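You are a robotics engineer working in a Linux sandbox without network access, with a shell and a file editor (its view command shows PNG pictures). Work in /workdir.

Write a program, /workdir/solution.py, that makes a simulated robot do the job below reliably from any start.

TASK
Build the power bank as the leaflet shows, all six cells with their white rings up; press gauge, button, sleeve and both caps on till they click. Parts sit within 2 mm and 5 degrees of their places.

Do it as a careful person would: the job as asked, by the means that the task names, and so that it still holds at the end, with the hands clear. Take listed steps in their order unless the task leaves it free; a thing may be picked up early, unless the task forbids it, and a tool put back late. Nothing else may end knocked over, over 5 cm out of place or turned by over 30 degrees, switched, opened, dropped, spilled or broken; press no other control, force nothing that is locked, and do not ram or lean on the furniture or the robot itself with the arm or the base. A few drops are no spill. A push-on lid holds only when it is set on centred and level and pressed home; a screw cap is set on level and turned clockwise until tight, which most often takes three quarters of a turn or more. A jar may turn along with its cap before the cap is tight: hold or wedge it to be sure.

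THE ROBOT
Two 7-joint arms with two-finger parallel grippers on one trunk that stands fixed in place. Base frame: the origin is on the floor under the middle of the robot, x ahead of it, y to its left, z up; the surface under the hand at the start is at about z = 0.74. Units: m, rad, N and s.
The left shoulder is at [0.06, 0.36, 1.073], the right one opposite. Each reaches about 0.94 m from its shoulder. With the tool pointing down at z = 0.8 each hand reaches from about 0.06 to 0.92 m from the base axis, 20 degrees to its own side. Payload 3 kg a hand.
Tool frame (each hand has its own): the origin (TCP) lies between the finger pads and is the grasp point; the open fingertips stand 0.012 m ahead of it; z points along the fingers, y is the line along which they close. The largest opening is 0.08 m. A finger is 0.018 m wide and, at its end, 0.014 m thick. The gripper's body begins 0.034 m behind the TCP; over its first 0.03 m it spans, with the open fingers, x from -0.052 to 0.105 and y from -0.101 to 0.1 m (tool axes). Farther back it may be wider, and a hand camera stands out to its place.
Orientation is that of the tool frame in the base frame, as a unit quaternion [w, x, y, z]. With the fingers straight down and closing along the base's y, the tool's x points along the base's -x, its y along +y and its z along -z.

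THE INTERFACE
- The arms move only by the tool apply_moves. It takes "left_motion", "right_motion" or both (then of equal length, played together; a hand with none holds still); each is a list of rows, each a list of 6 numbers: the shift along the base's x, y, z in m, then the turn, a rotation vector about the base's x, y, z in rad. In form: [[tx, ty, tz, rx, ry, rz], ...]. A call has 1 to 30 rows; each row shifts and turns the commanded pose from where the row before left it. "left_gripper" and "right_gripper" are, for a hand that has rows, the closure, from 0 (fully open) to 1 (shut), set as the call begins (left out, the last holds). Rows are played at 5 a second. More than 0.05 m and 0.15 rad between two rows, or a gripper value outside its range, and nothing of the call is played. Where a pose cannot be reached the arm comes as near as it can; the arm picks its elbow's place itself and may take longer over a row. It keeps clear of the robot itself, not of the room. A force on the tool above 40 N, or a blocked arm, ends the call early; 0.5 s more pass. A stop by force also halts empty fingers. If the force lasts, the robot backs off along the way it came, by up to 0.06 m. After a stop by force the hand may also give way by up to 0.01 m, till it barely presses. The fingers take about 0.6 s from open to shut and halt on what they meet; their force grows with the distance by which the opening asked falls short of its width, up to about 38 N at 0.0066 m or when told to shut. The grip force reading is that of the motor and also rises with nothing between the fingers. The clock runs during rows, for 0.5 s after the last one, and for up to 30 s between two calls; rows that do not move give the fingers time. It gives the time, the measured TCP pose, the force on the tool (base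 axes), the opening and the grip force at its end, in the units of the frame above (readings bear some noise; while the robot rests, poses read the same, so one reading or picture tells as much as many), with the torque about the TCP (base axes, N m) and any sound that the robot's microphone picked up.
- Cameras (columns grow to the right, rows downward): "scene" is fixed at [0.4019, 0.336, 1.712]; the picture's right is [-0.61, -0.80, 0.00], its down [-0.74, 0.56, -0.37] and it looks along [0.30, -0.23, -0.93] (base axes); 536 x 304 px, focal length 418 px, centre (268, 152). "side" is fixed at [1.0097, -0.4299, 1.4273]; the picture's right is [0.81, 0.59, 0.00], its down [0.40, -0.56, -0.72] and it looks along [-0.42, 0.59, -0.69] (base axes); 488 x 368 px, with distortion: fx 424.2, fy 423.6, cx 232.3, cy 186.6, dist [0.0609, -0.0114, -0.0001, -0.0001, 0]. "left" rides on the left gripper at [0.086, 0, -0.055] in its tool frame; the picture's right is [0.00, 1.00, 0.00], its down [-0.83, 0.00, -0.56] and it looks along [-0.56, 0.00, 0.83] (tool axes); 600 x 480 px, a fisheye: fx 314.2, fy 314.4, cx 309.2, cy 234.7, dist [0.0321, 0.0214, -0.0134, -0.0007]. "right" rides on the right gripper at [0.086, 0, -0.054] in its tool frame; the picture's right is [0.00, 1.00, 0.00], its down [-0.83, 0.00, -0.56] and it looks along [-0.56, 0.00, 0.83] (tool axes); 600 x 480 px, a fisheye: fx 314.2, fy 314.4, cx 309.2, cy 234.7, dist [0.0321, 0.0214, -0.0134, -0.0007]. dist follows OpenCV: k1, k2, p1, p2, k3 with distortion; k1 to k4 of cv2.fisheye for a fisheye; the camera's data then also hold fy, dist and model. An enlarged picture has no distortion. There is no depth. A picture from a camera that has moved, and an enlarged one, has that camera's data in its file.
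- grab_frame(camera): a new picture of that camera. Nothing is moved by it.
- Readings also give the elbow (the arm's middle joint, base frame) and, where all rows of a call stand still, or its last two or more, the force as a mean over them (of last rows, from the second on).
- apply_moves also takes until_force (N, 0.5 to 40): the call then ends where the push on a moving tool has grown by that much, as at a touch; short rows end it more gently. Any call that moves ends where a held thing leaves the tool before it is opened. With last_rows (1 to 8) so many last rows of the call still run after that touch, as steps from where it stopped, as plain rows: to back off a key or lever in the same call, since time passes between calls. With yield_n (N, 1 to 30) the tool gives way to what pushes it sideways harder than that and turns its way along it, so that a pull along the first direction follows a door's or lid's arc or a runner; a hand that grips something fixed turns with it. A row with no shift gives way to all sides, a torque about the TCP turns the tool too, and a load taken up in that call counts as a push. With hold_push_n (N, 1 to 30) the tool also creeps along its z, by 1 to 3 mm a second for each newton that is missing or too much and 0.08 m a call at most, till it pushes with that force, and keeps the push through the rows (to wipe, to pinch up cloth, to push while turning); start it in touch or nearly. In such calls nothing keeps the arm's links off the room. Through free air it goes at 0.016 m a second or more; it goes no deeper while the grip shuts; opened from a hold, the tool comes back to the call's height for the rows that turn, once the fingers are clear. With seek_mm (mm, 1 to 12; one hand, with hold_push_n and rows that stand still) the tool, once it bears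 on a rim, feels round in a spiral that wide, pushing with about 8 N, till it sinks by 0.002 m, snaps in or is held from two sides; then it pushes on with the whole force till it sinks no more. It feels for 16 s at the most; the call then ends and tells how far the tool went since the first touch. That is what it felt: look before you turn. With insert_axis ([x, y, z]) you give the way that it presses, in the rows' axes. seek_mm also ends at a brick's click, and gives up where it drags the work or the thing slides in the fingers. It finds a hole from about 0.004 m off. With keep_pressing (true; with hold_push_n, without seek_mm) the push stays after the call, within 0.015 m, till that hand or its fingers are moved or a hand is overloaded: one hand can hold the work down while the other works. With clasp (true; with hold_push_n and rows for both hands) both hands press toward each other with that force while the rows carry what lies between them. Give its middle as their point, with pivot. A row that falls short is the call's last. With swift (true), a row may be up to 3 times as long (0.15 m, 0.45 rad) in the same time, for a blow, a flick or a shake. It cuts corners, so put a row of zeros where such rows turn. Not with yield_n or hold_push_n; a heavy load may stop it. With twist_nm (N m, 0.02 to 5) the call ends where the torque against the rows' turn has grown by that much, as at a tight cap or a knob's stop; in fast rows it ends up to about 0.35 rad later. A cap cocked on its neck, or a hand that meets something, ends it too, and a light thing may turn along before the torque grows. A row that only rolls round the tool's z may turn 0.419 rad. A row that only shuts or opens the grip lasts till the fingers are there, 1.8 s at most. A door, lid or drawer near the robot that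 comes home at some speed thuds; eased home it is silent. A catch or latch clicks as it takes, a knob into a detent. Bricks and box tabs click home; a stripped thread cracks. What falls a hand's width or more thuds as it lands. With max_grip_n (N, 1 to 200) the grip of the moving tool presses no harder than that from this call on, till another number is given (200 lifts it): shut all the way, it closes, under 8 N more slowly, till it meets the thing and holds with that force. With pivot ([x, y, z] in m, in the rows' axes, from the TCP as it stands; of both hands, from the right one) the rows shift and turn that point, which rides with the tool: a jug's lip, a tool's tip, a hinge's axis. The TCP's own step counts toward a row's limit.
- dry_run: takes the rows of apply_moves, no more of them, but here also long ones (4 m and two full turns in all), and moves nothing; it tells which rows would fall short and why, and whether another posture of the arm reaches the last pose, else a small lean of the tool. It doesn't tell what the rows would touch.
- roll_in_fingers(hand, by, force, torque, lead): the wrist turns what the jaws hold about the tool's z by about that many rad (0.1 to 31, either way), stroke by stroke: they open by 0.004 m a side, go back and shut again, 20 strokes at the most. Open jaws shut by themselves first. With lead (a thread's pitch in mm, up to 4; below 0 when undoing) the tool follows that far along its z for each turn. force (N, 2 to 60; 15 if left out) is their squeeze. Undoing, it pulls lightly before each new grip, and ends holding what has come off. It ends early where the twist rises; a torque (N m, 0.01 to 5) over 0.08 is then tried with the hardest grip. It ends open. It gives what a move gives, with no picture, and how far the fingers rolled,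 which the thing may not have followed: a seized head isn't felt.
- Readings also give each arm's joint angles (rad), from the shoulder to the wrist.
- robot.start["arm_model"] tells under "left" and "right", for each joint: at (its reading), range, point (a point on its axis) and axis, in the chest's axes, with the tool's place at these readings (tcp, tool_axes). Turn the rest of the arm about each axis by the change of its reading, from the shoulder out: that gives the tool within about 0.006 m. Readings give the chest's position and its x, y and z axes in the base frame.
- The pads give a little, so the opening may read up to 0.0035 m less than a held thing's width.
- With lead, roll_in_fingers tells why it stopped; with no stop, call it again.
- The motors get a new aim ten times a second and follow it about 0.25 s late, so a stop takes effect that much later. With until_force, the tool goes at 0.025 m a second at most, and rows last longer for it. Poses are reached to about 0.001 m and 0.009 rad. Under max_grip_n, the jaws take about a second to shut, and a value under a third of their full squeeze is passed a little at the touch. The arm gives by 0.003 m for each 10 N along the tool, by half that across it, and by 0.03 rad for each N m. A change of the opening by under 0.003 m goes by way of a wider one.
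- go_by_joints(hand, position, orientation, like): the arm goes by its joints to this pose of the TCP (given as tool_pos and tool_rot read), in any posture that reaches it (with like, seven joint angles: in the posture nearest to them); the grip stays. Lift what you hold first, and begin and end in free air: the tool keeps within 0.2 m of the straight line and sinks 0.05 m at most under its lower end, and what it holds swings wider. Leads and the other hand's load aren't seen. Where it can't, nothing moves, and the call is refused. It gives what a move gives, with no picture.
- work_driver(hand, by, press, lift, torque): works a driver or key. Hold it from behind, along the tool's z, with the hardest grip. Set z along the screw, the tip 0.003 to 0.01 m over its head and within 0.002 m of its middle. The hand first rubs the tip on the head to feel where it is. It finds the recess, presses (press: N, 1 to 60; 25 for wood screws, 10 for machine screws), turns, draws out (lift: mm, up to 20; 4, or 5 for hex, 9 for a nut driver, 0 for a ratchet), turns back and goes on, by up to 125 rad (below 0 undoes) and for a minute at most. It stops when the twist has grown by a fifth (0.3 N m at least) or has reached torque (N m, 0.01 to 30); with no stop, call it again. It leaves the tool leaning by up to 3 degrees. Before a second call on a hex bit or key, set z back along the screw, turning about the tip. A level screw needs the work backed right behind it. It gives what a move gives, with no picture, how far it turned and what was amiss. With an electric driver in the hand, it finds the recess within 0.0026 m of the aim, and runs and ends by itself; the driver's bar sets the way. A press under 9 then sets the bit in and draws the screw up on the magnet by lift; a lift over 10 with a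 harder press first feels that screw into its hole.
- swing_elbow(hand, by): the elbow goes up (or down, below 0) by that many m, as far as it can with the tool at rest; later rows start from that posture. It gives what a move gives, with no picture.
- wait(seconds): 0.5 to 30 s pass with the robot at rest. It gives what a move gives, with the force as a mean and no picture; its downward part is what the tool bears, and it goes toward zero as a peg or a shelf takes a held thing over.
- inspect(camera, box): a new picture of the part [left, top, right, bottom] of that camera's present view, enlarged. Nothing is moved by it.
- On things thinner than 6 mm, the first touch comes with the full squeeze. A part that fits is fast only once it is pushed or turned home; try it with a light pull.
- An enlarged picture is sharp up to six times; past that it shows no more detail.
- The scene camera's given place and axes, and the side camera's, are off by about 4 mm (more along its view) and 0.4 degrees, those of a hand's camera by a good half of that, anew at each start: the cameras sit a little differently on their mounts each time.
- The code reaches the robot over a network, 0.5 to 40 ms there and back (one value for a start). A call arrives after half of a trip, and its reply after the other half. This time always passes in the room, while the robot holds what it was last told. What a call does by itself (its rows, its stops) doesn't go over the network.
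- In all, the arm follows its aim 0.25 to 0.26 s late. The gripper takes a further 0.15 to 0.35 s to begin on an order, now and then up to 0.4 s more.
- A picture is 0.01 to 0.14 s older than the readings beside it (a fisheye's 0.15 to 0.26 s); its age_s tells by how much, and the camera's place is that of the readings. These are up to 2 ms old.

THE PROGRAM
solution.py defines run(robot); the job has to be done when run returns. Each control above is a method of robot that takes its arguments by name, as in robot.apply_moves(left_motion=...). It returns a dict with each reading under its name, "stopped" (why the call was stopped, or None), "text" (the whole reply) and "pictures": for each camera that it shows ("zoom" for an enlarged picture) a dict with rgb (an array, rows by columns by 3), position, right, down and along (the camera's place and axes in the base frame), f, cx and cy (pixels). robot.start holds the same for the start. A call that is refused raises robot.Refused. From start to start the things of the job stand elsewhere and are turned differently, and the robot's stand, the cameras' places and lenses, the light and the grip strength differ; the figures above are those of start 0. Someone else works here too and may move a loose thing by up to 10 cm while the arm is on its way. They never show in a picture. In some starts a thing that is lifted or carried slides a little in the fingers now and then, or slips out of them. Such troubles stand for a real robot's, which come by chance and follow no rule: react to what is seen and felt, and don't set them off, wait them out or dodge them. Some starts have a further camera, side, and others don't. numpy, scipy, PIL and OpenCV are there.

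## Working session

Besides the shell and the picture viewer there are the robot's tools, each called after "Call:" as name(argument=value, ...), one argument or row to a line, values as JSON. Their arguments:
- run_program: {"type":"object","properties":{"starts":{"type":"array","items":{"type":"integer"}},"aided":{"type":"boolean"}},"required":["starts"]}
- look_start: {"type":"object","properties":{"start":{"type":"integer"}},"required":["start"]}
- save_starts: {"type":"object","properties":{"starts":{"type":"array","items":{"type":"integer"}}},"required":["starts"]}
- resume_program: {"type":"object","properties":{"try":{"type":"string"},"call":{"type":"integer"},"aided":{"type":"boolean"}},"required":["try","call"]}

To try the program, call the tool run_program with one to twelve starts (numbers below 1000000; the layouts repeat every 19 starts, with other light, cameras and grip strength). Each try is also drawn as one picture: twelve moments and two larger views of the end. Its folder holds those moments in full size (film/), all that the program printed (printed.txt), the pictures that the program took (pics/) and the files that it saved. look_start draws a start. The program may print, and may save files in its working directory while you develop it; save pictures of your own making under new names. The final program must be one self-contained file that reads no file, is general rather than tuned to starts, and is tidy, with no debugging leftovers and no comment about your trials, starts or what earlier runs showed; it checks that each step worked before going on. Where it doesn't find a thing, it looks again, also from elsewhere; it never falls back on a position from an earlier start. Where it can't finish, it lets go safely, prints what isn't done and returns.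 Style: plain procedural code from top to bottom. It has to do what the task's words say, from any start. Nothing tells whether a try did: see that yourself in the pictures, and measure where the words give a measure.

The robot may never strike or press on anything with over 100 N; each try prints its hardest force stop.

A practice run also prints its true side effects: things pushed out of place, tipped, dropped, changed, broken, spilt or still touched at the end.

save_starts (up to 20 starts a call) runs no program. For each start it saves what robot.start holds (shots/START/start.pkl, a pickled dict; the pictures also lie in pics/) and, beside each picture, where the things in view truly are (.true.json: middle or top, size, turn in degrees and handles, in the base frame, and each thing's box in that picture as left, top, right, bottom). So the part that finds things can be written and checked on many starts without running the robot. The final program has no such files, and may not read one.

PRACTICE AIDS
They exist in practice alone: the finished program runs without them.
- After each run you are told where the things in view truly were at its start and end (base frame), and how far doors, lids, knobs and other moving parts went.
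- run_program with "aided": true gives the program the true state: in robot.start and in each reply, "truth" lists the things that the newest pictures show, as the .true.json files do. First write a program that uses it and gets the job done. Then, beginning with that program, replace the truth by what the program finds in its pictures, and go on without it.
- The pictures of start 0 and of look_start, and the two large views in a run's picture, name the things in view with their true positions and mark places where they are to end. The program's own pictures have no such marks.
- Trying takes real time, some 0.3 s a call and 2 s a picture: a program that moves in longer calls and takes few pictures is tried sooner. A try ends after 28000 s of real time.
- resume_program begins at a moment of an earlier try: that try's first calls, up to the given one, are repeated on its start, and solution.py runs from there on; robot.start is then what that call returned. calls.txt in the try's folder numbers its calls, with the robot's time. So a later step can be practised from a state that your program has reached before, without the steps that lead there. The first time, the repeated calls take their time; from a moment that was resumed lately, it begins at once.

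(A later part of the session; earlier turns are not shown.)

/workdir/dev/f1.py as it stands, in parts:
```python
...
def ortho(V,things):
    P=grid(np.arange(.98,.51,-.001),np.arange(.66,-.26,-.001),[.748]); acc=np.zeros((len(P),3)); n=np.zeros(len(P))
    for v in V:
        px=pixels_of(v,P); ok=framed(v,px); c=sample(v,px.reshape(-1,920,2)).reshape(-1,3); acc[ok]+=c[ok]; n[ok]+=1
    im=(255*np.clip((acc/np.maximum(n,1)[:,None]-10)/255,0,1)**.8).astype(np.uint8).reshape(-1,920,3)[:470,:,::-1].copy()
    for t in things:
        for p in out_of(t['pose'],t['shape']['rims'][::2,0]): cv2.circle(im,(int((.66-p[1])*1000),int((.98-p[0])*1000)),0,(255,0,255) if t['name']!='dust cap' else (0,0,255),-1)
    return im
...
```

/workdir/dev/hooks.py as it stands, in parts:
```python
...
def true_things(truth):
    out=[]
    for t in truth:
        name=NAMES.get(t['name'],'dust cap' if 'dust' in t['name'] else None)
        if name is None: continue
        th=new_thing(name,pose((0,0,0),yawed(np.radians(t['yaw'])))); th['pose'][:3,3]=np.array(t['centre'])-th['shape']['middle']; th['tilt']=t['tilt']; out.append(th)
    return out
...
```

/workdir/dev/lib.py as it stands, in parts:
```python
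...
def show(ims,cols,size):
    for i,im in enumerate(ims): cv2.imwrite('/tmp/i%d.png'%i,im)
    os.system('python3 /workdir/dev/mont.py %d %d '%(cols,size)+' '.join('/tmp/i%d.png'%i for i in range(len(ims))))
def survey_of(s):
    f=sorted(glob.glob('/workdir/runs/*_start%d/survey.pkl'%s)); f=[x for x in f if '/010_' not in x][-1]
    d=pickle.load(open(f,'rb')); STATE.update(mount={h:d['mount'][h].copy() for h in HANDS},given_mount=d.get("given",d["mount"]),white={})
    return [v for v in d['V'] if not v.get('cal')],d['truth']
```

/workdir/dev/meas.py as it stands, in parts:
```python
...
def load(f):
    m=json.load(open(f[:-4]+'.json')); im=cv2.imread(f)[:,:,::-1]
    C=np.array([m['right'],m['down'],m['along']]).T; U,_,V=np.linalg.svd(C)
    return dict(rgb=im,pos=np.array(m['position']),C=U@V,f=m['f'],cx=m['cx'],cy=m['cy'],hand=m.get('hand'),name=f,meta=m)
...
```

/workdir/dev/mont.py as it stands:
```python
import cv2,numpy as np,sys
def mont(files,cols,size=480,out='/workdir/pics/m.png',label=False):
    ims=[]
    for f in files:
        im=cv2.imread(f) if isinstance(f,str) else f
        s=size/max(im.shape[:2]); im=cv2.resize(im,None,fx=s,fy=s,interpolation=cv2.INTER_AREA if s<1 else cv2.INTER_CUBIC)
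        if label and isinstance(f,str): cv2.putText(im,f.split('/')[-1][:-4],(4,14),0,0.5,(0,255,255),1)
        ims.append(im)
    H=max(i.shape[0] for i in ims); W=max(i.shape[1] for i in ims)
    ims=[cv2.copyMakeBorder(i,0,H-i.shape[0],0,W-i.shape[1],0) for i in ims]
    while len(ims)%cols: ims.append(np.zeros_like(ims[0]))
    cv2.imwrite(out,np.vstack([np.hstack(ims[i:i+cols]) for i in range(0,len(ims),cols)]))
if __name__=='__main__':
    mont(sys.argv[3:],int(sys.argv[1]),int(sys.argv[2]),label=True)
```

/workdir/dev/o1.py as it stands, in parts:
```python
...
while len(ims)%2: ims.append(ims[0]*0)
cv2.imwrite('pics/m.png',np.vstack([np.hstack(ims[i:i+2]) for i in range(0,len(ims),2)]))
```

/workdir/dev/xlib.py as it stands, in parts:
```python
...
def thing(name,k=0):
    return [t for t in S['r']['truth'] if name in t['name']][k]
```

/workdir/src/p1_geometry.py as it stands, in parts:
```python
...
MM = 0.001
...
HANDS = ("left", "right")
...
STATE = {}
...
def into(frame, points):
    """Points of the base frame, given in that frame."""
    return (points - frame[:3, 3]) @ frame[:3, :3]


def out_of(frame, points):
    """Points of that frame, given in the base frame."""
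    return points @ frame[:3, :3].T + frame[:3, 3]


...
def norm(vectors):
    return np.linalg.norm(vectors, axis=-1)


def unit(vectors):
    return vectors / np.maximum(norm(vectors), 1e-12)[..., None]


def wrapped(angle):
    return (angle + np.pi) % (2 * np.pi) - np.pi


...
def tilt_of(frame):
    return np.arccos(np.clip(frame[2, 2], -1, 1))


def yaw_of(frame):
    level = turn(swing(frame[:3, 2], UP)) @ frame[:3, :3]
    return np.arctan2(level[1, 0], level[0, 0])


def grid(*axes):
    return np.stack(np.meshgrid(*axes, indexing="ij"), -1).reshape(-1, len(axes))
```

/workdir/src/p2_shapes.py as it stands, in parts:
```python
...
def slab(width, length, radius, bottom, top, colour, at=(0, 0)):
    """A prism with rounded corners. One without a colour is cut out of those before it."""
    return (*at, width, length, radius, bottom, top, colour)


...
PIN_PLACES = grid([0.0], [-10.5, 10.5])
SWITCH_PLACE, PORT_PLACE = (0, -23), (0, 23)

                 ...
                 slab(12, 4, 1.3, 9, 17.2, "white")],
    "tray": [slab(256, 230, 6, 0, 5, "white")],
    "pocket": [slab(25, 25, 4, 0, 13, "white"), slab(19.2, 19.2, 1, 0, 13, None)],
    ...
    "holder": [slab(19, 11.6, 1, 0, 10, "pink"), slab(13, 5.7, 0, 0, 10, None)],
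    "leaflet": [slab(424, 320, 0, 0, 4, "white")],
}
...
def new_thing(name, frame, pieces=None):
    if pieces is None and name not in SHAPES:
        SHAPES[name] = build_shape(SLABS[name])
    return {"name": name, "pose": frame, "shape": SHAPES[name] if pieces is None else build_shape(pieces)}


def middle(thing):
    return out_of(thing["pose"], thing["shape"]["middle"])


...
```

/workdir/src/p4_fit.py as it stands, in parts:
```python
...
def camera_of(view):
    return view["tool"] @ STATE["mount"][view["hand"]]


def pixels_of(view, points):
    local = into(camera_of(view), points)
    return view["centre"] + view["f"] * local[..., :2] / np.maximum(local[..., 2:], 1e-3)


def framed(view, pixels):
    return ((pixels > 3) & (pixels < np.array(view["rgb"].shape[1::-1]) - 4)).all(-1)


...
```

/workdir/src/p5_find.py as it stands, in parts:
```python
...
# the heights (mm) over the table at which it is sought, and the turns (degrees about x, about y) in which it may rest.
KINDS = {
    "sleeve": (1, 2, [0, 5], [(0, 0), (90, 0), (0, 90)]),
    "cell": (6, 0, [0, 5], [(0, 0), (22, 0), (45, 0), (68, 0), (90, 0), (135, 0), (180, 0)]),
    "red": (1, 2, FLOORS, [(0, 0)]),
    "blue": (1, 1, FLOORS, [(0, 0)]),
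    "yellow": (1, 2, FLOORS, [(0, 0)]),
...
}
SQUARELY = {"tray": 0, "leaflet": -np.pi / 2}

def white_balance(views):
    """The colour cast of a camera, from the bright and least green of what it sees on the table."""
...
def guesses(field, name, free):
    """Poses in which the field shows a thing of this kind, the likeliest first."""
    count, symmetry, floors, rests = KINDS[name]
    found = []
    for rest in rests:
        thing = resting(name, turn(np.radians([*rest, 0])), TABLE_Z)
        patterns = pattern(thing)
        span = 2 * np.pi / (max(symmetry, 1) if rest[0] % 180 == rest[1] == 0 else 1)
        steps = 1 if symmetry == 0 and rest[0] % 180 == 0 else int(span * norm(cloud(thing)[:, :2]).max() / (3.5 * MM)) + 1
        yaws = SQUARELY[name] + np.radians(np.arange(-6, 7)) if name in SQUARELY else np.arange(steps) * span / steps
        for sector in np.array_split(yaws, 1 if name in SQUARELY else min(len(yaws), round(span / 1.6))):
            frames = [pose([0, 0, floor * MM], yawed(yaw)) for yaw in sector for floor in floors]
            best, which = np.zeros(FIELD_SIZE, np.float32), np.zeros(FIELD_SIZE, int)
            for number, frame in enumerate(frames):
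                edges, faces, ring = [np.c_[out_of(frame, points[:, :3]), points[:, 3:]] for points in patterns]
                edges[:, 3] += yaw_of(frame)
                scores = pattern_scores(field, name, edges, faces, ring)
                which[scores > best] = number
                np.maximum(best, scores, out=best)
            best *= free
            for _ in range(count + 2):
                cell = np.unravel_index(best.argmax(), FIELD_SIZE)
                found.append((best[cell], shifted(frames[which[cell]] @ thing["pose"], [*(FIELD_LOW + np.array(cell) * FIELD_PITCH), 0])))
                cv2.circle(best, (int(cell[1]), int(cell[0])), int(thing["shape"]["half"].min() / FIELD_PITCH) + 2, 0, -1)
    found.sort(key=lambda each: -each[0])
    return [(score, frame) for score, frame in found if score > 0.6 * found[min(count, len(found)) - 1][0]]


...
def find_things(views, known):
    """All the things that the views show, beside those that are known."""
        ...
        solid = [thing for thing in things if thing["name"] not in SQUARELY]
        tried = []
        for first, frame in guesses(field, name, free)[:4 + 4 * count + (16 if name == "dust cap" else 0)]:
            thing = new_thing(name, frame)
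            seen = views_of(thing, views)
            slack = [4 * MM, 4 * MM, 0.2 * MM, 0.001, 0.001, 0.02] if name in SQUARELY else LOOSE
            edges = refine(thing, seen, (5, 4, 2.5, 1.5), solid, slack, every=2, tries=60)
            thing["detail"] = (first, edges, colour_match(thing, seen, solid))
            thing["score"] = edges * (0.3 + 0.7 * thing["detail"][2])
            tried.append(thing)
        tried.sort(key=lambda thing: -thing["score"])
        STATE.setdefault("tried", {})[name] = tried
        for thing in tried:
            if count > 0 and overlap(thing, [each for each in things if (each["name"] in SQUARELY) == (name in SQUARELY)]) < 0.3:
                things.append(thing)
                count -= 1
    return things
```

View /workdir/start0/pics/000_scene.png

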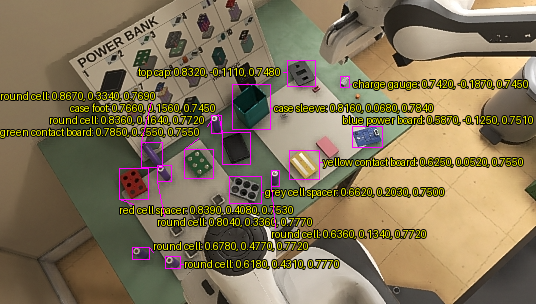

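```bash
cd /workdir && python3 - <<'E'
p='src/p4_fit.py'; s=open(p).read()
s=s.replace('''        if seen.any() and norm(np.cross(middle(thing) - eye, ahead)) < extent + thing["shape"]["radius"]:''','''        offset = middle(thing) - eye
        if seen.any() and norm(offset - ahead * (offset @ ahead)) < extent + thing["shape"]["radius"]:''')
open(p,'w').write(s)
E
cat > dev/f2.py <<'E'
exec(open('/workdir/dev/lib.py').read())
for s in map(int,sys.argv[1:]):
    V,T=survey_of(s); t0=time.process_time()
    for h in HANDS: STATE['white'][h]=white_balance([v for v in V if v['hand']==h])
    F=find_things(V,[])
    pickle.dump([(t['name'],t['pose'],t['score'],t['detail']) for t in F],open('/tmp/found%d.pkl'%s,'wb'))
    print(s,'%.0fs'%(time.process_time()-t0),len(F),flush=True)
E
(python3 dev/f2.py 0 1 2 3 4 5 6 7 8 > /tmp/a.txt &  python3 dev/f2.py 9 10 11 12 13 14 15 16 17 > /tmp/b.txt; wait); cat /tmp/a.txt /tmp/b.txt | tr '\n' ';'
cat > dev/f3.py <<'E'
exec(open('/workdir/dev/lib.py').read())
for s in range(18):
    F=pickle.load(open('/tmp/found%d.pkl'%s,'rb'))
    tr=sorted([f for f in F if f[0]=='tray'],key=lambda f:-f[1][1,3]); o='%d '%s
    for t in tr: o+='tray(%.0f,%.0f y%.1f) '%(t[1][0,3]*1e3,t[1][1,3]*1e3,np.degrees(yaw_of(t[1])))
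    for f in sorted(F,key=lambda f:(f[0],round(f[1][0,3]/.03),f[1][1,3])):
        if f[0] in('pocket','pad','holder','leaflet'):
            t=min(tr,key=lambda t:norm(t[1][:3,3]-f[1][:3,3])) if f[0]!='leaflet' else tr[0]; p=into(t[1],f[1][:3,3])*1e3
            o+='%s(%.0f,%.0f)'%(f[0][:2],p[0],p[1])
    print(o)
E
python3 dev/f3.py
```

```text
0 33s 28;1 35s 28;2 52s 28;3 46s 28;4 47s 28;5 42s 28;6 46s 28;7 42s 27;8 26s 28;9 27s 27;10 19s 28;11 38s 28;12 30s 28;13 44s 28;14 40s 28;15 42s 28;16 41s 28;17 26s 28;0 tray(710,330 y0.2) tray(700,-22 y0.1) ho(72,-88)le(249,-181)pa(-73,-1)po(-91,-59)po(-91,-2)po(-91,55)po(-30,-59)po(-30,-2)po(-30,55)
1 tray(706,379 y0.1) tray(706,19 y0.1) ho(74,-90)le(254,-179)pa(-73,-3)po(-91,-59)po(-91,-0)po(-91,59)po(-27,-59)po(-27,0)po(-27,59)
2 tray(709,329 y-0.0) tray(710,-28 y0.1) ho(68,-89)le(250,-181)pa(-77,-6)po(-94,-61)po(-94,-2)po(-94,58)po(-28,-63)po(-33,-2)po(-32,57)
3 tray(710,329 y0.0) tray(712,-30 y-0.0) ho(9,-125)le(251,-179)pa(-76,-2)po(-90,-57)po(-90,-3)po(-90,56)po(-28,-62)po(-28,-3)po(-28,55)
4 tray(709,329 y-0.1) tray(724,-12 y-2.6) ho(71,-88)le(250,-180)pa(-78,-2)po(-93,-60)po(-93,-1)po(-93,58)po(-30,-59)po(-30,-1)po(-30,57)
5 tray(709,333 y0.1) tray(708,-30 y-0.1) ho(73,-88)le(247,-77)pa(-73,-2)po(-94,-62)po(-94,-2)po(-95,56)po(-31,-61)po(-33,-8)po(-30,56)
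6 tray(712,330 y0.1) tray(713,-30 y-0.1) ho(69,-89)le(248,-180)pa(-76,-3)po(-95,-59)po(-96,0)po(-96,57)po(-35,-58)po(-37,1)po(-35,57)
7 tray(713,332 y-0.1) tray(714,-30 y-0.1) ho(68,-90)le(249,-184)pa(-79,-3)po(-94,-61)po(-94,-3)po(-94,53)po(-33,-61)po(-34,-3)po(-33,54)
8 tray(709,330 y0.1) tray(702,-32 y2.0) ho(68,-87)le(250,-157)pa(-76,-1)po(-91,-60)po(-91,-2)po(-92,56)po(-29,-60)po(-29,-2)po(-29,56)
9 tray(716,348 y-2.4) tray(713,-30 y0.0) le(250,-189)pa(-77,-1)po(-91,-60)po(-91,-2)po(-91,55)po(-29,-60)po(-29,-2)po(-29,56)
10 tray(708,380 y0.0) tray(709,20 y0.1) ho(71,-88)le(246,-182)pa(-73,-2)po(-91,-60)po(-92,-1)po(-91,57)po(-29,-60)po(-29,-1)po(-29,57)
11 tray(709,346 y-0.9) tray(709,-30 y-0.1) ho(72,-88)le(252,-190)pa(-73,-2)po(-90,-60)po(-91,-1)po(-91,52)po(-29,-60)po(-31,-2)po(-28,56)
12 tray(712,330 y0.1) tray(713,-30 y-0.0) ho(69,-88)le(248,-178)pa(-77,-2)po(-94,-60)po(-94,-2)po(-95,56)po(-33,-60)po(-33,-2)po(-33,56)
13 tray(713,333 y0.0) tray(713,-30 y0.1) ho(68,-88)le(248,-164)pa(-77,-2)po(-93,-60)po(-93,-4)po(-93,53)po(-32,-61)po(-32,-4)po(-32,53)
14 tray(709,381 y0.2) tray(709,20 y0.2) ho(71,-89)le(245,-181)pa(-73,-1)po(-79,-105)po(-91,-60)po(-91,-2)po(-63,34)po(-29,-60)po(-29,-2)
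15 tray(711,330 y0.2) tray(708,-30 y-0.0) ho(72,-89)le(247,-180)pa(-73,-2)po(-94,-60)po(-94,-2)po(-94,56)po(-32,-60)po(-32,-2)po(-32,56)
16 tray(708,331 y0.1) tray(708,-30 y-0.1) ho(74,-88)le(251,-179)pa(-73,-2)po(-91,-61)po(-91,-3)po(-91,55)po(-30,-60)po(-30,-3)po(117,102)
17 tray(720,451 y2.6) tray(712,70 y0.1) ho(69,-88)le(229,-213)pa(-76,-2)po(-95,-60)po(-95,-2)po(-94,56)po(-33,-60)po(-33,-2)po(-32,56)
```

```bash
cd /workdir && python3 - <<'E'
p='src/p2_shapes.py'; s=open(p).read()
a=s.index('    "tray": ['); b=s.index('    "leaflet"')
s=s[:a]+'''    "cell tray": [slab(258, 230, 6, 0, 5, "white"), slab(31.5, 52, 1, 5, 14, "pink", (75, -75))]
                 + [slab(25, 25, 4, 5, 18, "white", at) for at in POCKET_PLACES]
                 + [slab(19.2, 19.2, 1, 5, 18, None, at) for at in POCKET_PLACES],
    "board tray": [slab(258, 230, 6, 0, 5, "white"), slab(31.5, 52, 1, 5, 14, "pink", (-75, 75)),
                   slab(31.5, 52, 1, 5, 14, "pink", (-75, -2)), slab(19, 11.6, 1, 5, 15, "pink", (71, -88)),
                   slab(13, 5.7, 0, 5, 15, None, (71, -88))],
'''+s[b:]
s=s.replace('SWITCH_PLACE, PORT_PLACE =','POCKET_PLACES = grid([-92.0, -30.0], [-60.0, -2.0, 56.0])\nSWITCH_PLACE, PORT_PLACE =')
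open(p,'w').write(s)
p='src/p5_find.py'; s=open(p).read()
for k in ('pad','holder','pocket','tray','leaflet'):
    import re; s=re.sub(r'    "%s": \(.*\n'%k,'',s)
s=s.replace('KINDS = {\n','KINDS = {\n    "cell tray": (1, 1, [0], [(0, 0)]),\n    "board tray": (1, 1, [0], [(0, 0)]),\n    "leaflet": (1, 1, [0], [(59, 0)]),\n')
s=s.replace('SQUARELY = {"tray": 0,','SQUARELY = {"cell tray": 0, "board tray": 0,').replace('np.arange(-6, 7)','np.arange(-12, 13)').replace('("dust cap", "gauge", "pocket")','("dust cap", "gauge")')
s=s.replace('''edges * (0.3 + 0.7 * thing["detail"][2])''','''2 * edges if name in SQUARELY else edges * (0.3 + 0.7 * thing["detail"][2])''')
s=s.replace('(5, 4, 2.5, 1.5), solid + sure, slack, every=2','(5, 4, 2.5, 1.5), solid + sure, slack, every=2 - (name in SQUARELY)')
open(p,'w').write(s)
E
cat > dev/f2.py <<'E'
exec(open('/workdir/dev/lib.py').read())
for s in map(int,sys.argv[1:]):
    V,T=survey_of(s); t0=time.process_time(); STATE['tried']={}
    for h in HANDS: STATE['white'][h]=white_balance([v for v in V if v['hand']==h])
    F=find_things(V,[]); pk=lambda L:[(t['name'],t['pose'],t['score'],t['detail']) for t in L]
    pickle.dump(dict(F=pk(F),tried={k:pk(v) for k,v in STATE['tried'].items()},T=T,t=time.process_time()-t0),open('/tmp/found%d.pkl'%s,'wb'))
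E
cat > dev/f3.py <<'E'
exec(open('/workdir/dev/lib.py').read())
from collections import defaultdict
good,false=defaultdict(list),defaultdict(list)
def mk(f): t=new_thing(f[0],f[1]); t['score']=f[2]; t['detail']=f[3]; return t
for s in range(18):
    d=pickle.load(open('/tmp/found%d.pkl'%s,'rb')); F=[mk(f) for f in d['F']]; W=true_things(d['T']); out=[]
    for t in F:
        good[t['name']].append(t['score']); c=[w for w in W if w['name']==t['name']]; tl=np.degrees(tilt_of(t['pose']))
        if c:
            w=min(c,key=lambda w:norm(middle(w)-middle(t))); e=norm(middle(w)-middle(t))*1e3; dt=min(tl,180-tl)-w['tilt']; sym=KINDS[t['name']][1]
            dy=np.degrees(wrapped((yaw_of(t['pose'])-yaw_of(w['pose']))*sym))/max(sym,1)
            if e>3.5 or abs(dt)>4 or abs(dy)>4 or tl>30: out.append('%s %.2f (e%.0f t%.0f/%.0f y%.0f)'%(t['name'],t['score'],e,tl,w['tilt'],dy))
        elif t['name'] not in SQUARELY: out.append('%s %.2f %s t%.0f'%(t['name'],t['score'],np.round(middle(t)*1e3).astype(int).tolist(),tl))
        elif t['name']=='leaflet': out.append('L%s'%np.round(t['pose'][:2,3]*1e3).astype(int).tolist())
        else: out.append('T%s'%np.round(t['pose'][:2,3]*1e3).astype(int).tolist())
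    for k,L in d['tried'].items():
        for f in L:
            u=mk(f)
            if all(norm(middle(u)-middle(t))>.012 for t in F if t['name']==k): false[k].append(u['score'])
    print(s,'%.0fs'%d['t'],len(F),'; '.join(out))
for k in good: print(k,np.sort(good[k])[:4],'med %.2f'%np.median(good[k]),'false',np.sort(false[k])[::-1][:4])
E
(python3 dev/f2.py 0 1 2 3 4 5 6 7 8 &  python3 dev/f2.py 9 10 11 12 13 14 15 16 17; wait); python3 dev/f3.py
```

```text
0 31s 20 T[711, 330]; T[701, -22]; L[960, 150]; cell 0.69 (e4 t0/0 y0); cell 0.45 (e5 t44/45 y0); blue 0.26 (e6 t0/0 y-0); yellow 0.49 (e5 t2/0 y0); green 0.41 (e4 t3/0 y0); button 0.36 (e6 t110/0 y0); top cap 0.34 (e8 t8/7 y1); gauge 0.51 (e277 t88/0 y72); dust cap 0.31 [688, 388, 749] t118
1 35s 20 T[707, 379]; T[710, 19]; L[960, 200]; cell 0.43 (e4 t180/0 y0); cell 0.38 (e4 t1/0 y0); red 0.45 (e4 t3/4 y0); grey 0.46 (e4 t2/0 y0); gauge 0.42 (e484 t100/0 y-0); dust cap 0.33 [879, 70, 745] t16
2 48s 20 T[710, 327]; T[710, -28]; L[959, 148]; cell 0.55 (e5 t0/0 y0); cell 0.55 (e5 t1/0 y0); cell 0.45 (e4 t0/0 y0); cell 0.45 (e8 t139/40 y0); cell 0.44 (e7 t180/0 y0); red 0.33 (e5 t1/0 y0); blue 0.28 (e5 t3/0 y-1); green 0.39 (e4 t1/0 y-0); button 0.37 (e3 t8/0 y0); grey 0.34 (e5 t1/0 y-0); foot 0.35 (e4 t4/0 y-0); top cap 0.22 (e6 t3/0 y-1); gauge 0.41 (e441 t114/0 y8); dust cap 0.38 [611, 139, 744] t0
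3 43s 20 T[711, 331]; T[711, -30]; L[961, 146]; sleeve 0.36 (e5 t0/0 y0); cell 0.49 (e6 t180/0 y0); cell 0.45 (e4 t0/0 y0); cell 0.37 (e4 t0/0 y0); cell 0.35 (e3 t180/0 y0); cell 0.35 (e5 t0/0 y0); green 0.36 (e6 t1/0 y0); button 0.34 (e2 t7/0 y0); grey 0.28 (e4 t5/5 y-0); foot 0.34 (e5 t1/0 y0); gauge 0.56 (e1 t21/13 y2); dust cap 0.32 [845, 67, 752] t1
4 47s 19 T[710, 329]; T[722, -11]; L[959, 158]; sleeve 0.42 (e4 t1/0 y-1); cell 0.45 (e3 t180/0 y0); red 0.30 (e5 t1/0 y0); blue 0.23 (e5 t4/6 y-0); yellow 0.64 (e4 t0/0 y-0); green 0.34 (e4 t3/0 y-0); button 0.33 (e3 t8/0 y0); grey 0.39 (e6 t1/0 y-1); foot 0.36 (e4 t1/0 y0); gauge 0.46 (e4 t6/0 y-0); dust cap 0.37 [726, 155, 743] t7
5 38s 20 T[706, 333]; T[713, -27]; L[956, 243]; cell 0.42 (e4 t0/0 y0); cell 0.41 (e5 t180/0 y0); cell 0.33 (e4 t0/0 y0); cell 0.31 (e5 t1/0 y0); cell 0.30 (e8 t179/0 y0); cell 0.23 (e5 t179/0 y0); red 0.25 (e4 t12/11 y-0); blue 0.19 (e4 t14/15 y-1); green 0.24 (e4 t1/0 y0); button 0.61 (e3 t4/0 y0); grey 0.25 (e7 t1/0 y-0); foot 0.24 (e5 t12/0 y0); gauge 0.40 (e98 t82/0 y15); dust cap 0.49 [634, -216, 750] t1
6 43s 20 T[708, 330]; T[712, -30]; L[961, 150]; cell 0.48 (e5 t1/0 y0); cell 0.48 (e5 t180/0 y0); cell 0.42 (e2 t90/90 y0); yellow 0.05 (e258 t1/0 y1); green 0.05 (e26 t6/0 y2); button 0.44 (e5 t6/0 y0); gauge 0.49 (e253 t106/90 y-65); dust cap 0.36 [686, 385, 749] t118
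7 39s 19 T[711, 332]; T[711, -30]; L[962, 147]; sleeve 0.44 (e4 t4/4 y-0); cell 0.52 (e5 t0/0 y0); cell 0.48 (e3 t180/0 y0); cell 0.46 (e4 t1/0 y0); cell 0.45 (e3 t180/0 y0); red 0.46 (e4 t2/0 y-1); blue 0.36 (e4 t6/4 y0); yellow 0.65 (e5 t1/0 y-0); button 0.47 (e4 t13/0 y0); gauge 0.63 (e257 t89/0 y-61); dust cap 0.46 [816, 123, 752] t1
8 21s 20 T[710, 330]; T[701, -32]; L[959, 173]; button 0.48 (e1 t4/0 y0); top cap 0.38 (e2 t0/0 y179); gauge 0.62 (e310 t89/0 y64); dust cap 0.59 [711, 142, 748] t1
9 25s 20 T[717, 348]; T[712, -30]; L[959, 149]; gauge 0.68 (e2 t5/0 y-0); dust cap 0.39 [620, 124, 750] t1
10 18s 20 T[709, 380]; T[710, 20]; L[955, 206]; dust cap 0.49 [712, 133, 754] t1
11 34s 20 T[710, 346]; T[711, -30]; L[959, 152]; cell 0.45 (e4 t1/0 y0); yellow 0.58 (e4 t1/0 y0); button 0.64 (e1 t6/0 y0); gauge 0.59 (e1 t7/0 y-0); dust cap 0.42 [636, -83, 753] t1
12 33s 20 T[709, 330]; T[712, -30]; L[960, 152]; button 0.43 (e2 t5/0 y0); dust cap 0.35 [685, 332, 757] t20
13 40s 20 T[712, 333]; T[712, -30]; L[961, 151]; sleeve 0.38 (e4 t2/0 y-0); cell 0.61 (e9 t1/0 y0); cell 0.55 (e5 t0/0 y0); cell 0.55 (e9 t1/0 y0); cell 0.45 (e9 t44/45 y0); cell 0.34 (e7 t0/0 y0); red 0.31 (e6 t5/0 y-0); yellow 0.48 (e11 t4/0 y1); green 0.38 (e4 t2/0 y-0); button 0.38 (e9 t4/0 y0); grey 0.32 (e8 t2/0 y0); foot 0.37 (e2 t6/0 y0); top cap 0.46 (e7 t6/0 y0); gauge 0.57 (e289 t90/13 y-89); dust cap 0.35 [689, 384, 751] t117
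14 39s 20 T[710, 381]; T[710, 20]; L[954, 190]; cell 0.48 (e2 t180/0 y0); cell 0.41 (e2 t180/0 y0); cell 0.32 (e2 t180/0 y0); button 0.05 (e210 t96/0 y0); gauge 0.46 (e175 t101/13 y86)
15 40s 20 T[709, 330]; T[710, -30]; L[959, 152]; cell 0.55 (e6 t180/0 y0); cell 0.43 (e2 t90/90 y0); cell 0.39 (e4 t180/0 y0); gauge 0.54 (e269 t89/0 y-38); dust cap 0.36 [719, -106, 753] t3
16 36s 20 T[709, 331]; T[710, -30]; L[959, 152]; cell 0.33 (e5 t92/90 y0); button 0.57 (e4 t3/0 y0); gauge 0.59 (e279 t90/0 y-90); dust cap 0.62 [807, 100, 751] t1
17 23s 20 T[718, 451]; T[710, 70]; L[959, 240]; top cap 0.43 (e348 t2/0 y179); gauge 0.65 (e1 t6/0 y-0); dust cap 0.36 [876, 304, 754] t136
cell tray [0.37 0.4  0.42 0.44] med 0.58 false [0.35 0.34 0.33 0.22]
board tray [0.35 0.36 0.39 0.41] med 0.56 false [0.73 0.67 0.53 0.51]
leaflet [0.46 0.48 0.56 0.7 ] med 0.85 false [0.2  0.18 0.17 0.16]
sleeve [0.36 0.38 0.38 0.4 ] med 0.49 false [0.24 0.21 0.21 0.2 ]
cell [0.23 0.3  0.31 0.32] med 0.50 false [0.26 0.25 0.25 0.23]
red [0.24 0.25 0.3  0.31] med 0.42 false [0.24 0.22 0.21 0.2 ]
blue [0.19 0.23 0.26 0.28] med 0.36 false [0.12 0.12 0.12 0.11]
yellow [0.05 0.34 0.42 0.48] med 0.60 false [0.19 0.16 0.1  0.09]
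green [0.05 0.18 0.24 0.32] med 0.39 false [0.4  0.38 0.22 0.21]
button [0.05 0.33 0.34 0.36] med 0.47 false [0.14 0.06 0.06 0.06]
grey [0.25 0.28 0.32 0.32] med 0.42 false [0.29 0.28 0.28 0.28]
foot [0.24 0.34 0.35 0.36] med 0.41 false [0.28 0.25 0.23 0.2 ]
top cap [0.22 0.34 0.34 0.35] med 0.45 false [0.61 0.61 0.56 0.52]
gauge [0.4  0.41 0.42 0.46] med 0.56 false [0.44 0.44 0.43 0.42]
dust cap [0.31 0.32 0.33 0.35] med 0.38 false [0.35 0.34 0.33 0.33]
```

```bash
cd /workdir && ls runs/*/survey.pkl | tr '\n' ' ' && cat > dev/f4.py <<'E'
exec(open('/workdir/dev/lib.py').read())
def crop(v,p,r=.022,size=96):
    c=pixels_of(v,np.array([p]))[0]; k=r*v['f']/into(camera_of(v),np.array(p))[2]
    M=np.array([[size/2/k,0,size/2-c[0]*size/2/k],[0,size/2/k,size/2-c[1]*size/2/k]])
    return cv2.warpAffine(v['rgb'],M,(size,size),flags=cv2.INTER_CUBIC)[:,:,::-1]
if __name__=='__main__':
  rows=[]
  for s in range(18):
    V,T=survey_of(s); d=pickle.load(open('/tmp/found%d.pkl'%s,'rb')); row=[]
    for f in d['F']:
        if f[0]!='cell': continue
        t=new_thing('cell',f[1]); ends=out_of(f[1],np.array([[0,0,0],[0,0,.065]])); k=np.argmax(ends[:,2]); p=ends[k]; n=unit(p-ends[1-k])
        v=max([v for v in V if framed(v,pixels_of(v,np.array([p])))[0]],key=lambda v:unit(camera_of(v)[:3,3]-p)@n)
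        im=crop(v,p,.014,64).copy(); cv2.putText(im,'%d%s'%(s,'U' if k else 'D'),(0,10),0,.35,(0,0,255),1); row.append(im)
    rows.append(np.hstack(row))
  cv2.imwrite('pics/m.png',np.hstack([np.vstack(rows[i*6:i*6+6]) for i in range(3)]))
E
python3 dev/f4.py
```

```text
runs/007_start0/survey.pkl runs/007_start1/survey.pkl runs/007_start13/survey.pkl runs/007_start2/survey.pkl runs/007_start3/survey.pkl runs/007_start4/survey.pkl runs/007_start5/survey.pkl runs/007_start6/survey.pkl runs/007_start7/survey.pkl runs/010_start0/survey.pkl runs/010_start1/survey.pkl runs/010_start2/survey.pkl runs/010_start7/survey.pkl runs/016_start10/survey.pkl runs/016_start11/survey.pkl runs/016_start12/survey.pkl runs/016_start14/survey.pkl runs/016_start15/survey.pkl runs/016_start16/survey.pkl runs/016_start17/survey.pkl runs/016_start8/survey.pkl runs/016_start9/survey.pkl 
```

View /workdir/pics/m.png

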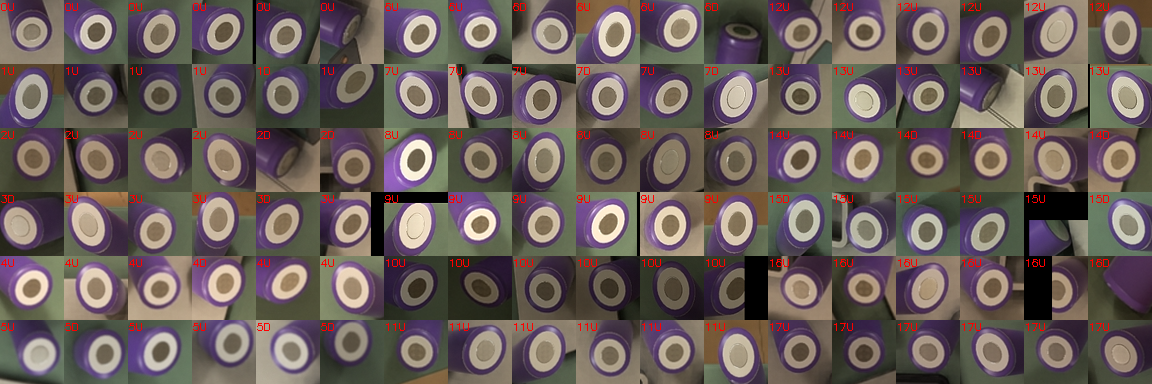

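```bash
cd /workdir && cat > dev/f5.py <<'E'
exec(open('/workdir/dev/f4.py').read().split("if __name__")[0])
rows=[]
def row(s,p,r,n=7,size=130):
    V,T=survey_of(s); p=np.array(p)*MM
    L=[crop(v,p,r,size) for v in V if framed(v,pixels_of(v,np.array([p])))[0]][:n]
    L=[(255*(im/255.)**.7).astype(np.uint8) for im in L]
    rows.append(np.hstack(L+[np.zeros((size,size,3),np.uint8)]*(n-len(L))))
row(2,(870,287,770),.045); row(16,(873,376,750),.05); row(6,(715,485,752),.05); row(6,(785,255,755),.06); row(6,(856,-5,745),.025); row(14,(770,145,748),.03); row(3,(724,-155,748),.04)
cv2.imwrite('pics/m.png',np.vstack(rows))
E
python3 dev/f5.py; python3 - <<'E'
exec(open('/workdir/dev/f4.py').read().split("if __name__")[0])
exec(open('/workdir/dev/f1.py').read().split("for s in")[0].split('\n',1)[1])
V,T=survey_of(14); d=pickle.load(open('/tmp/found14.pkl','rb')); cv2.imwrite('/tmp/o.png',ortho(V,[new_thing(f[0],f[1]) for f in d['F']]))
print([(f[0],np.round(f[1][:3,3]*1e3),np.round(f[3],2)) for f in d['tried']['button'][:4]])
d=pickle.load(open('/tmp/found6.pkl','rb'));print([(f[0],np.round(f[1][:3,3]*1e3),np.round(f[3],2)) for f in d['tried']['green'][:4]])
E
```

```text
[('button', array([566., 294., 741.]), array([0.75, 0.18, 0.06])), ('button', array([764., 316., 745.]), array([0.73, 0.  , 0.  ])), ('button', array([786., 316., 745.]), array([0.7, 0. , 0. ])), ('button', array([568., 336., 742.]), array([0.7 , 0.17, 0.04]))]
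[('green', array([784., 256., 755.]), array([1.28, 0.45, 0.78])), ('green', array([784., 256., 755.]), array([1.21, 0.47, 0.77])), ('green', array([806., 437., 753.]), array([0.69, 0.13, 0.44])), ('green', array([808., 251., 743.]), array([0.49, 0.1 , 0.22]))]
```

View /workdir/pics/m.png

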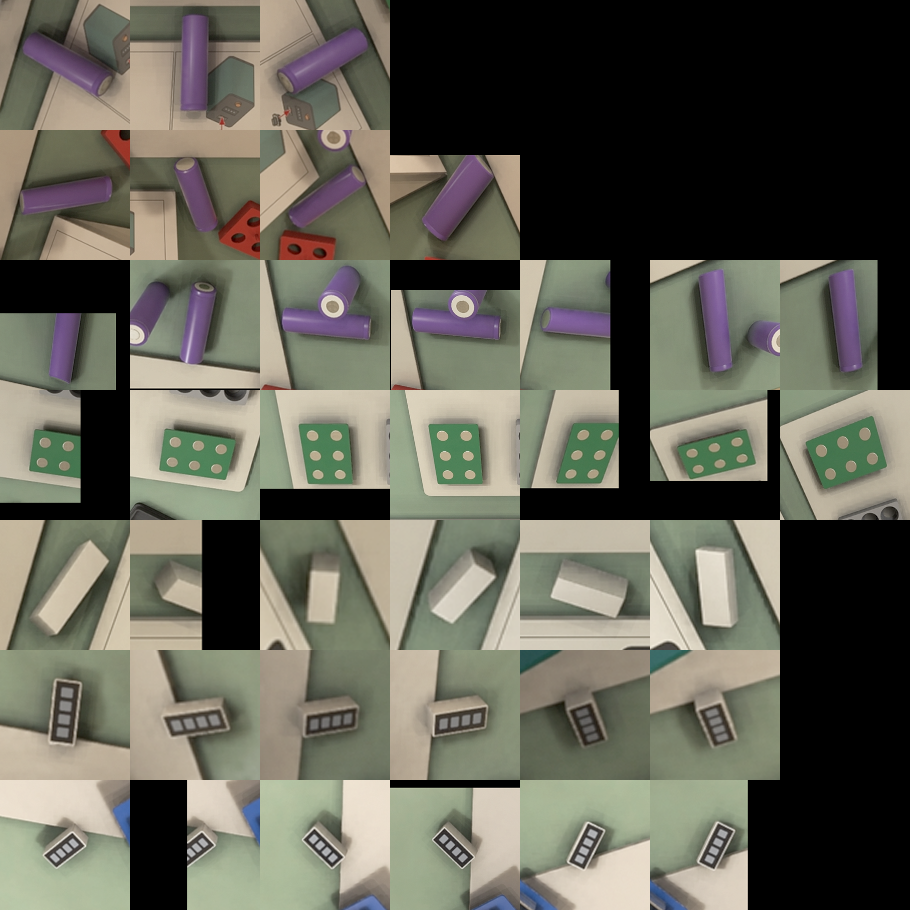

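View /tmp/o.png

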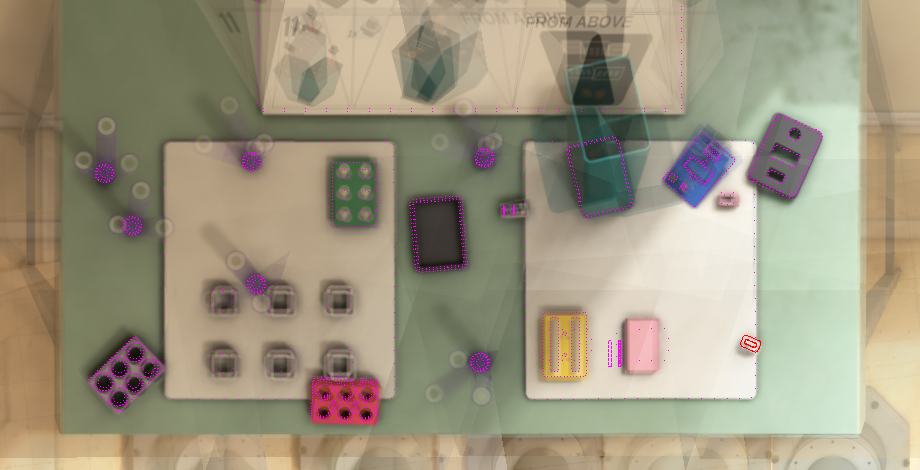

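```bash
cd /workdir && python3 - <<'E'
exec(open('/workdir/dev/lib.py').read())
for f in glob.glob('shots/14/pics/*.true.json'):
    d=json.load(open(f)); L=d if isinstance(d,list) else d.get('things',d)
    print(f,[(t['name'],t.get('centre')) for t in L if 'butt' in t['name'] or 'sleeve' in t['name']])
V,T=survey_of(14); print([t for t in T if 'butt' in t['name']])
show([v['rgb'][:,:,::-1] for v in V if framed(v,pixels_of(v,np.array([[.80,.06,.75]])))[0]],4,300)
E
grep -h -i "button" runs/016_start14/*.txt | head -5; ls runs/016_start14
```

```text
shots/14/pics/000_side.true.json [('case sleeve', [0.803, 0.059, 0.785])]
shots/14/pics/000_scene.true.json [('case sleeve', [0.803, 0.059, 0.785])]
shots/14/pics/000_right.true.json [('case sleeve', [0.803, 0.059, 0.785])]
shots/14/pics/000_left.true.json [('case sleeve', [0.803, 0.059, 0.785])]
[{'name': 'orange button', 'centre': [0.823, -0.052, 0.75], 'size': [0.01, 0.01, 0.011], 'yaw': -19.0, 'tilt': 0, 'foot_top_z': [0.745, 0.756]}]
calls.txt
film
film.png
pics
printed.txt
solution.py
survey.pkl
```

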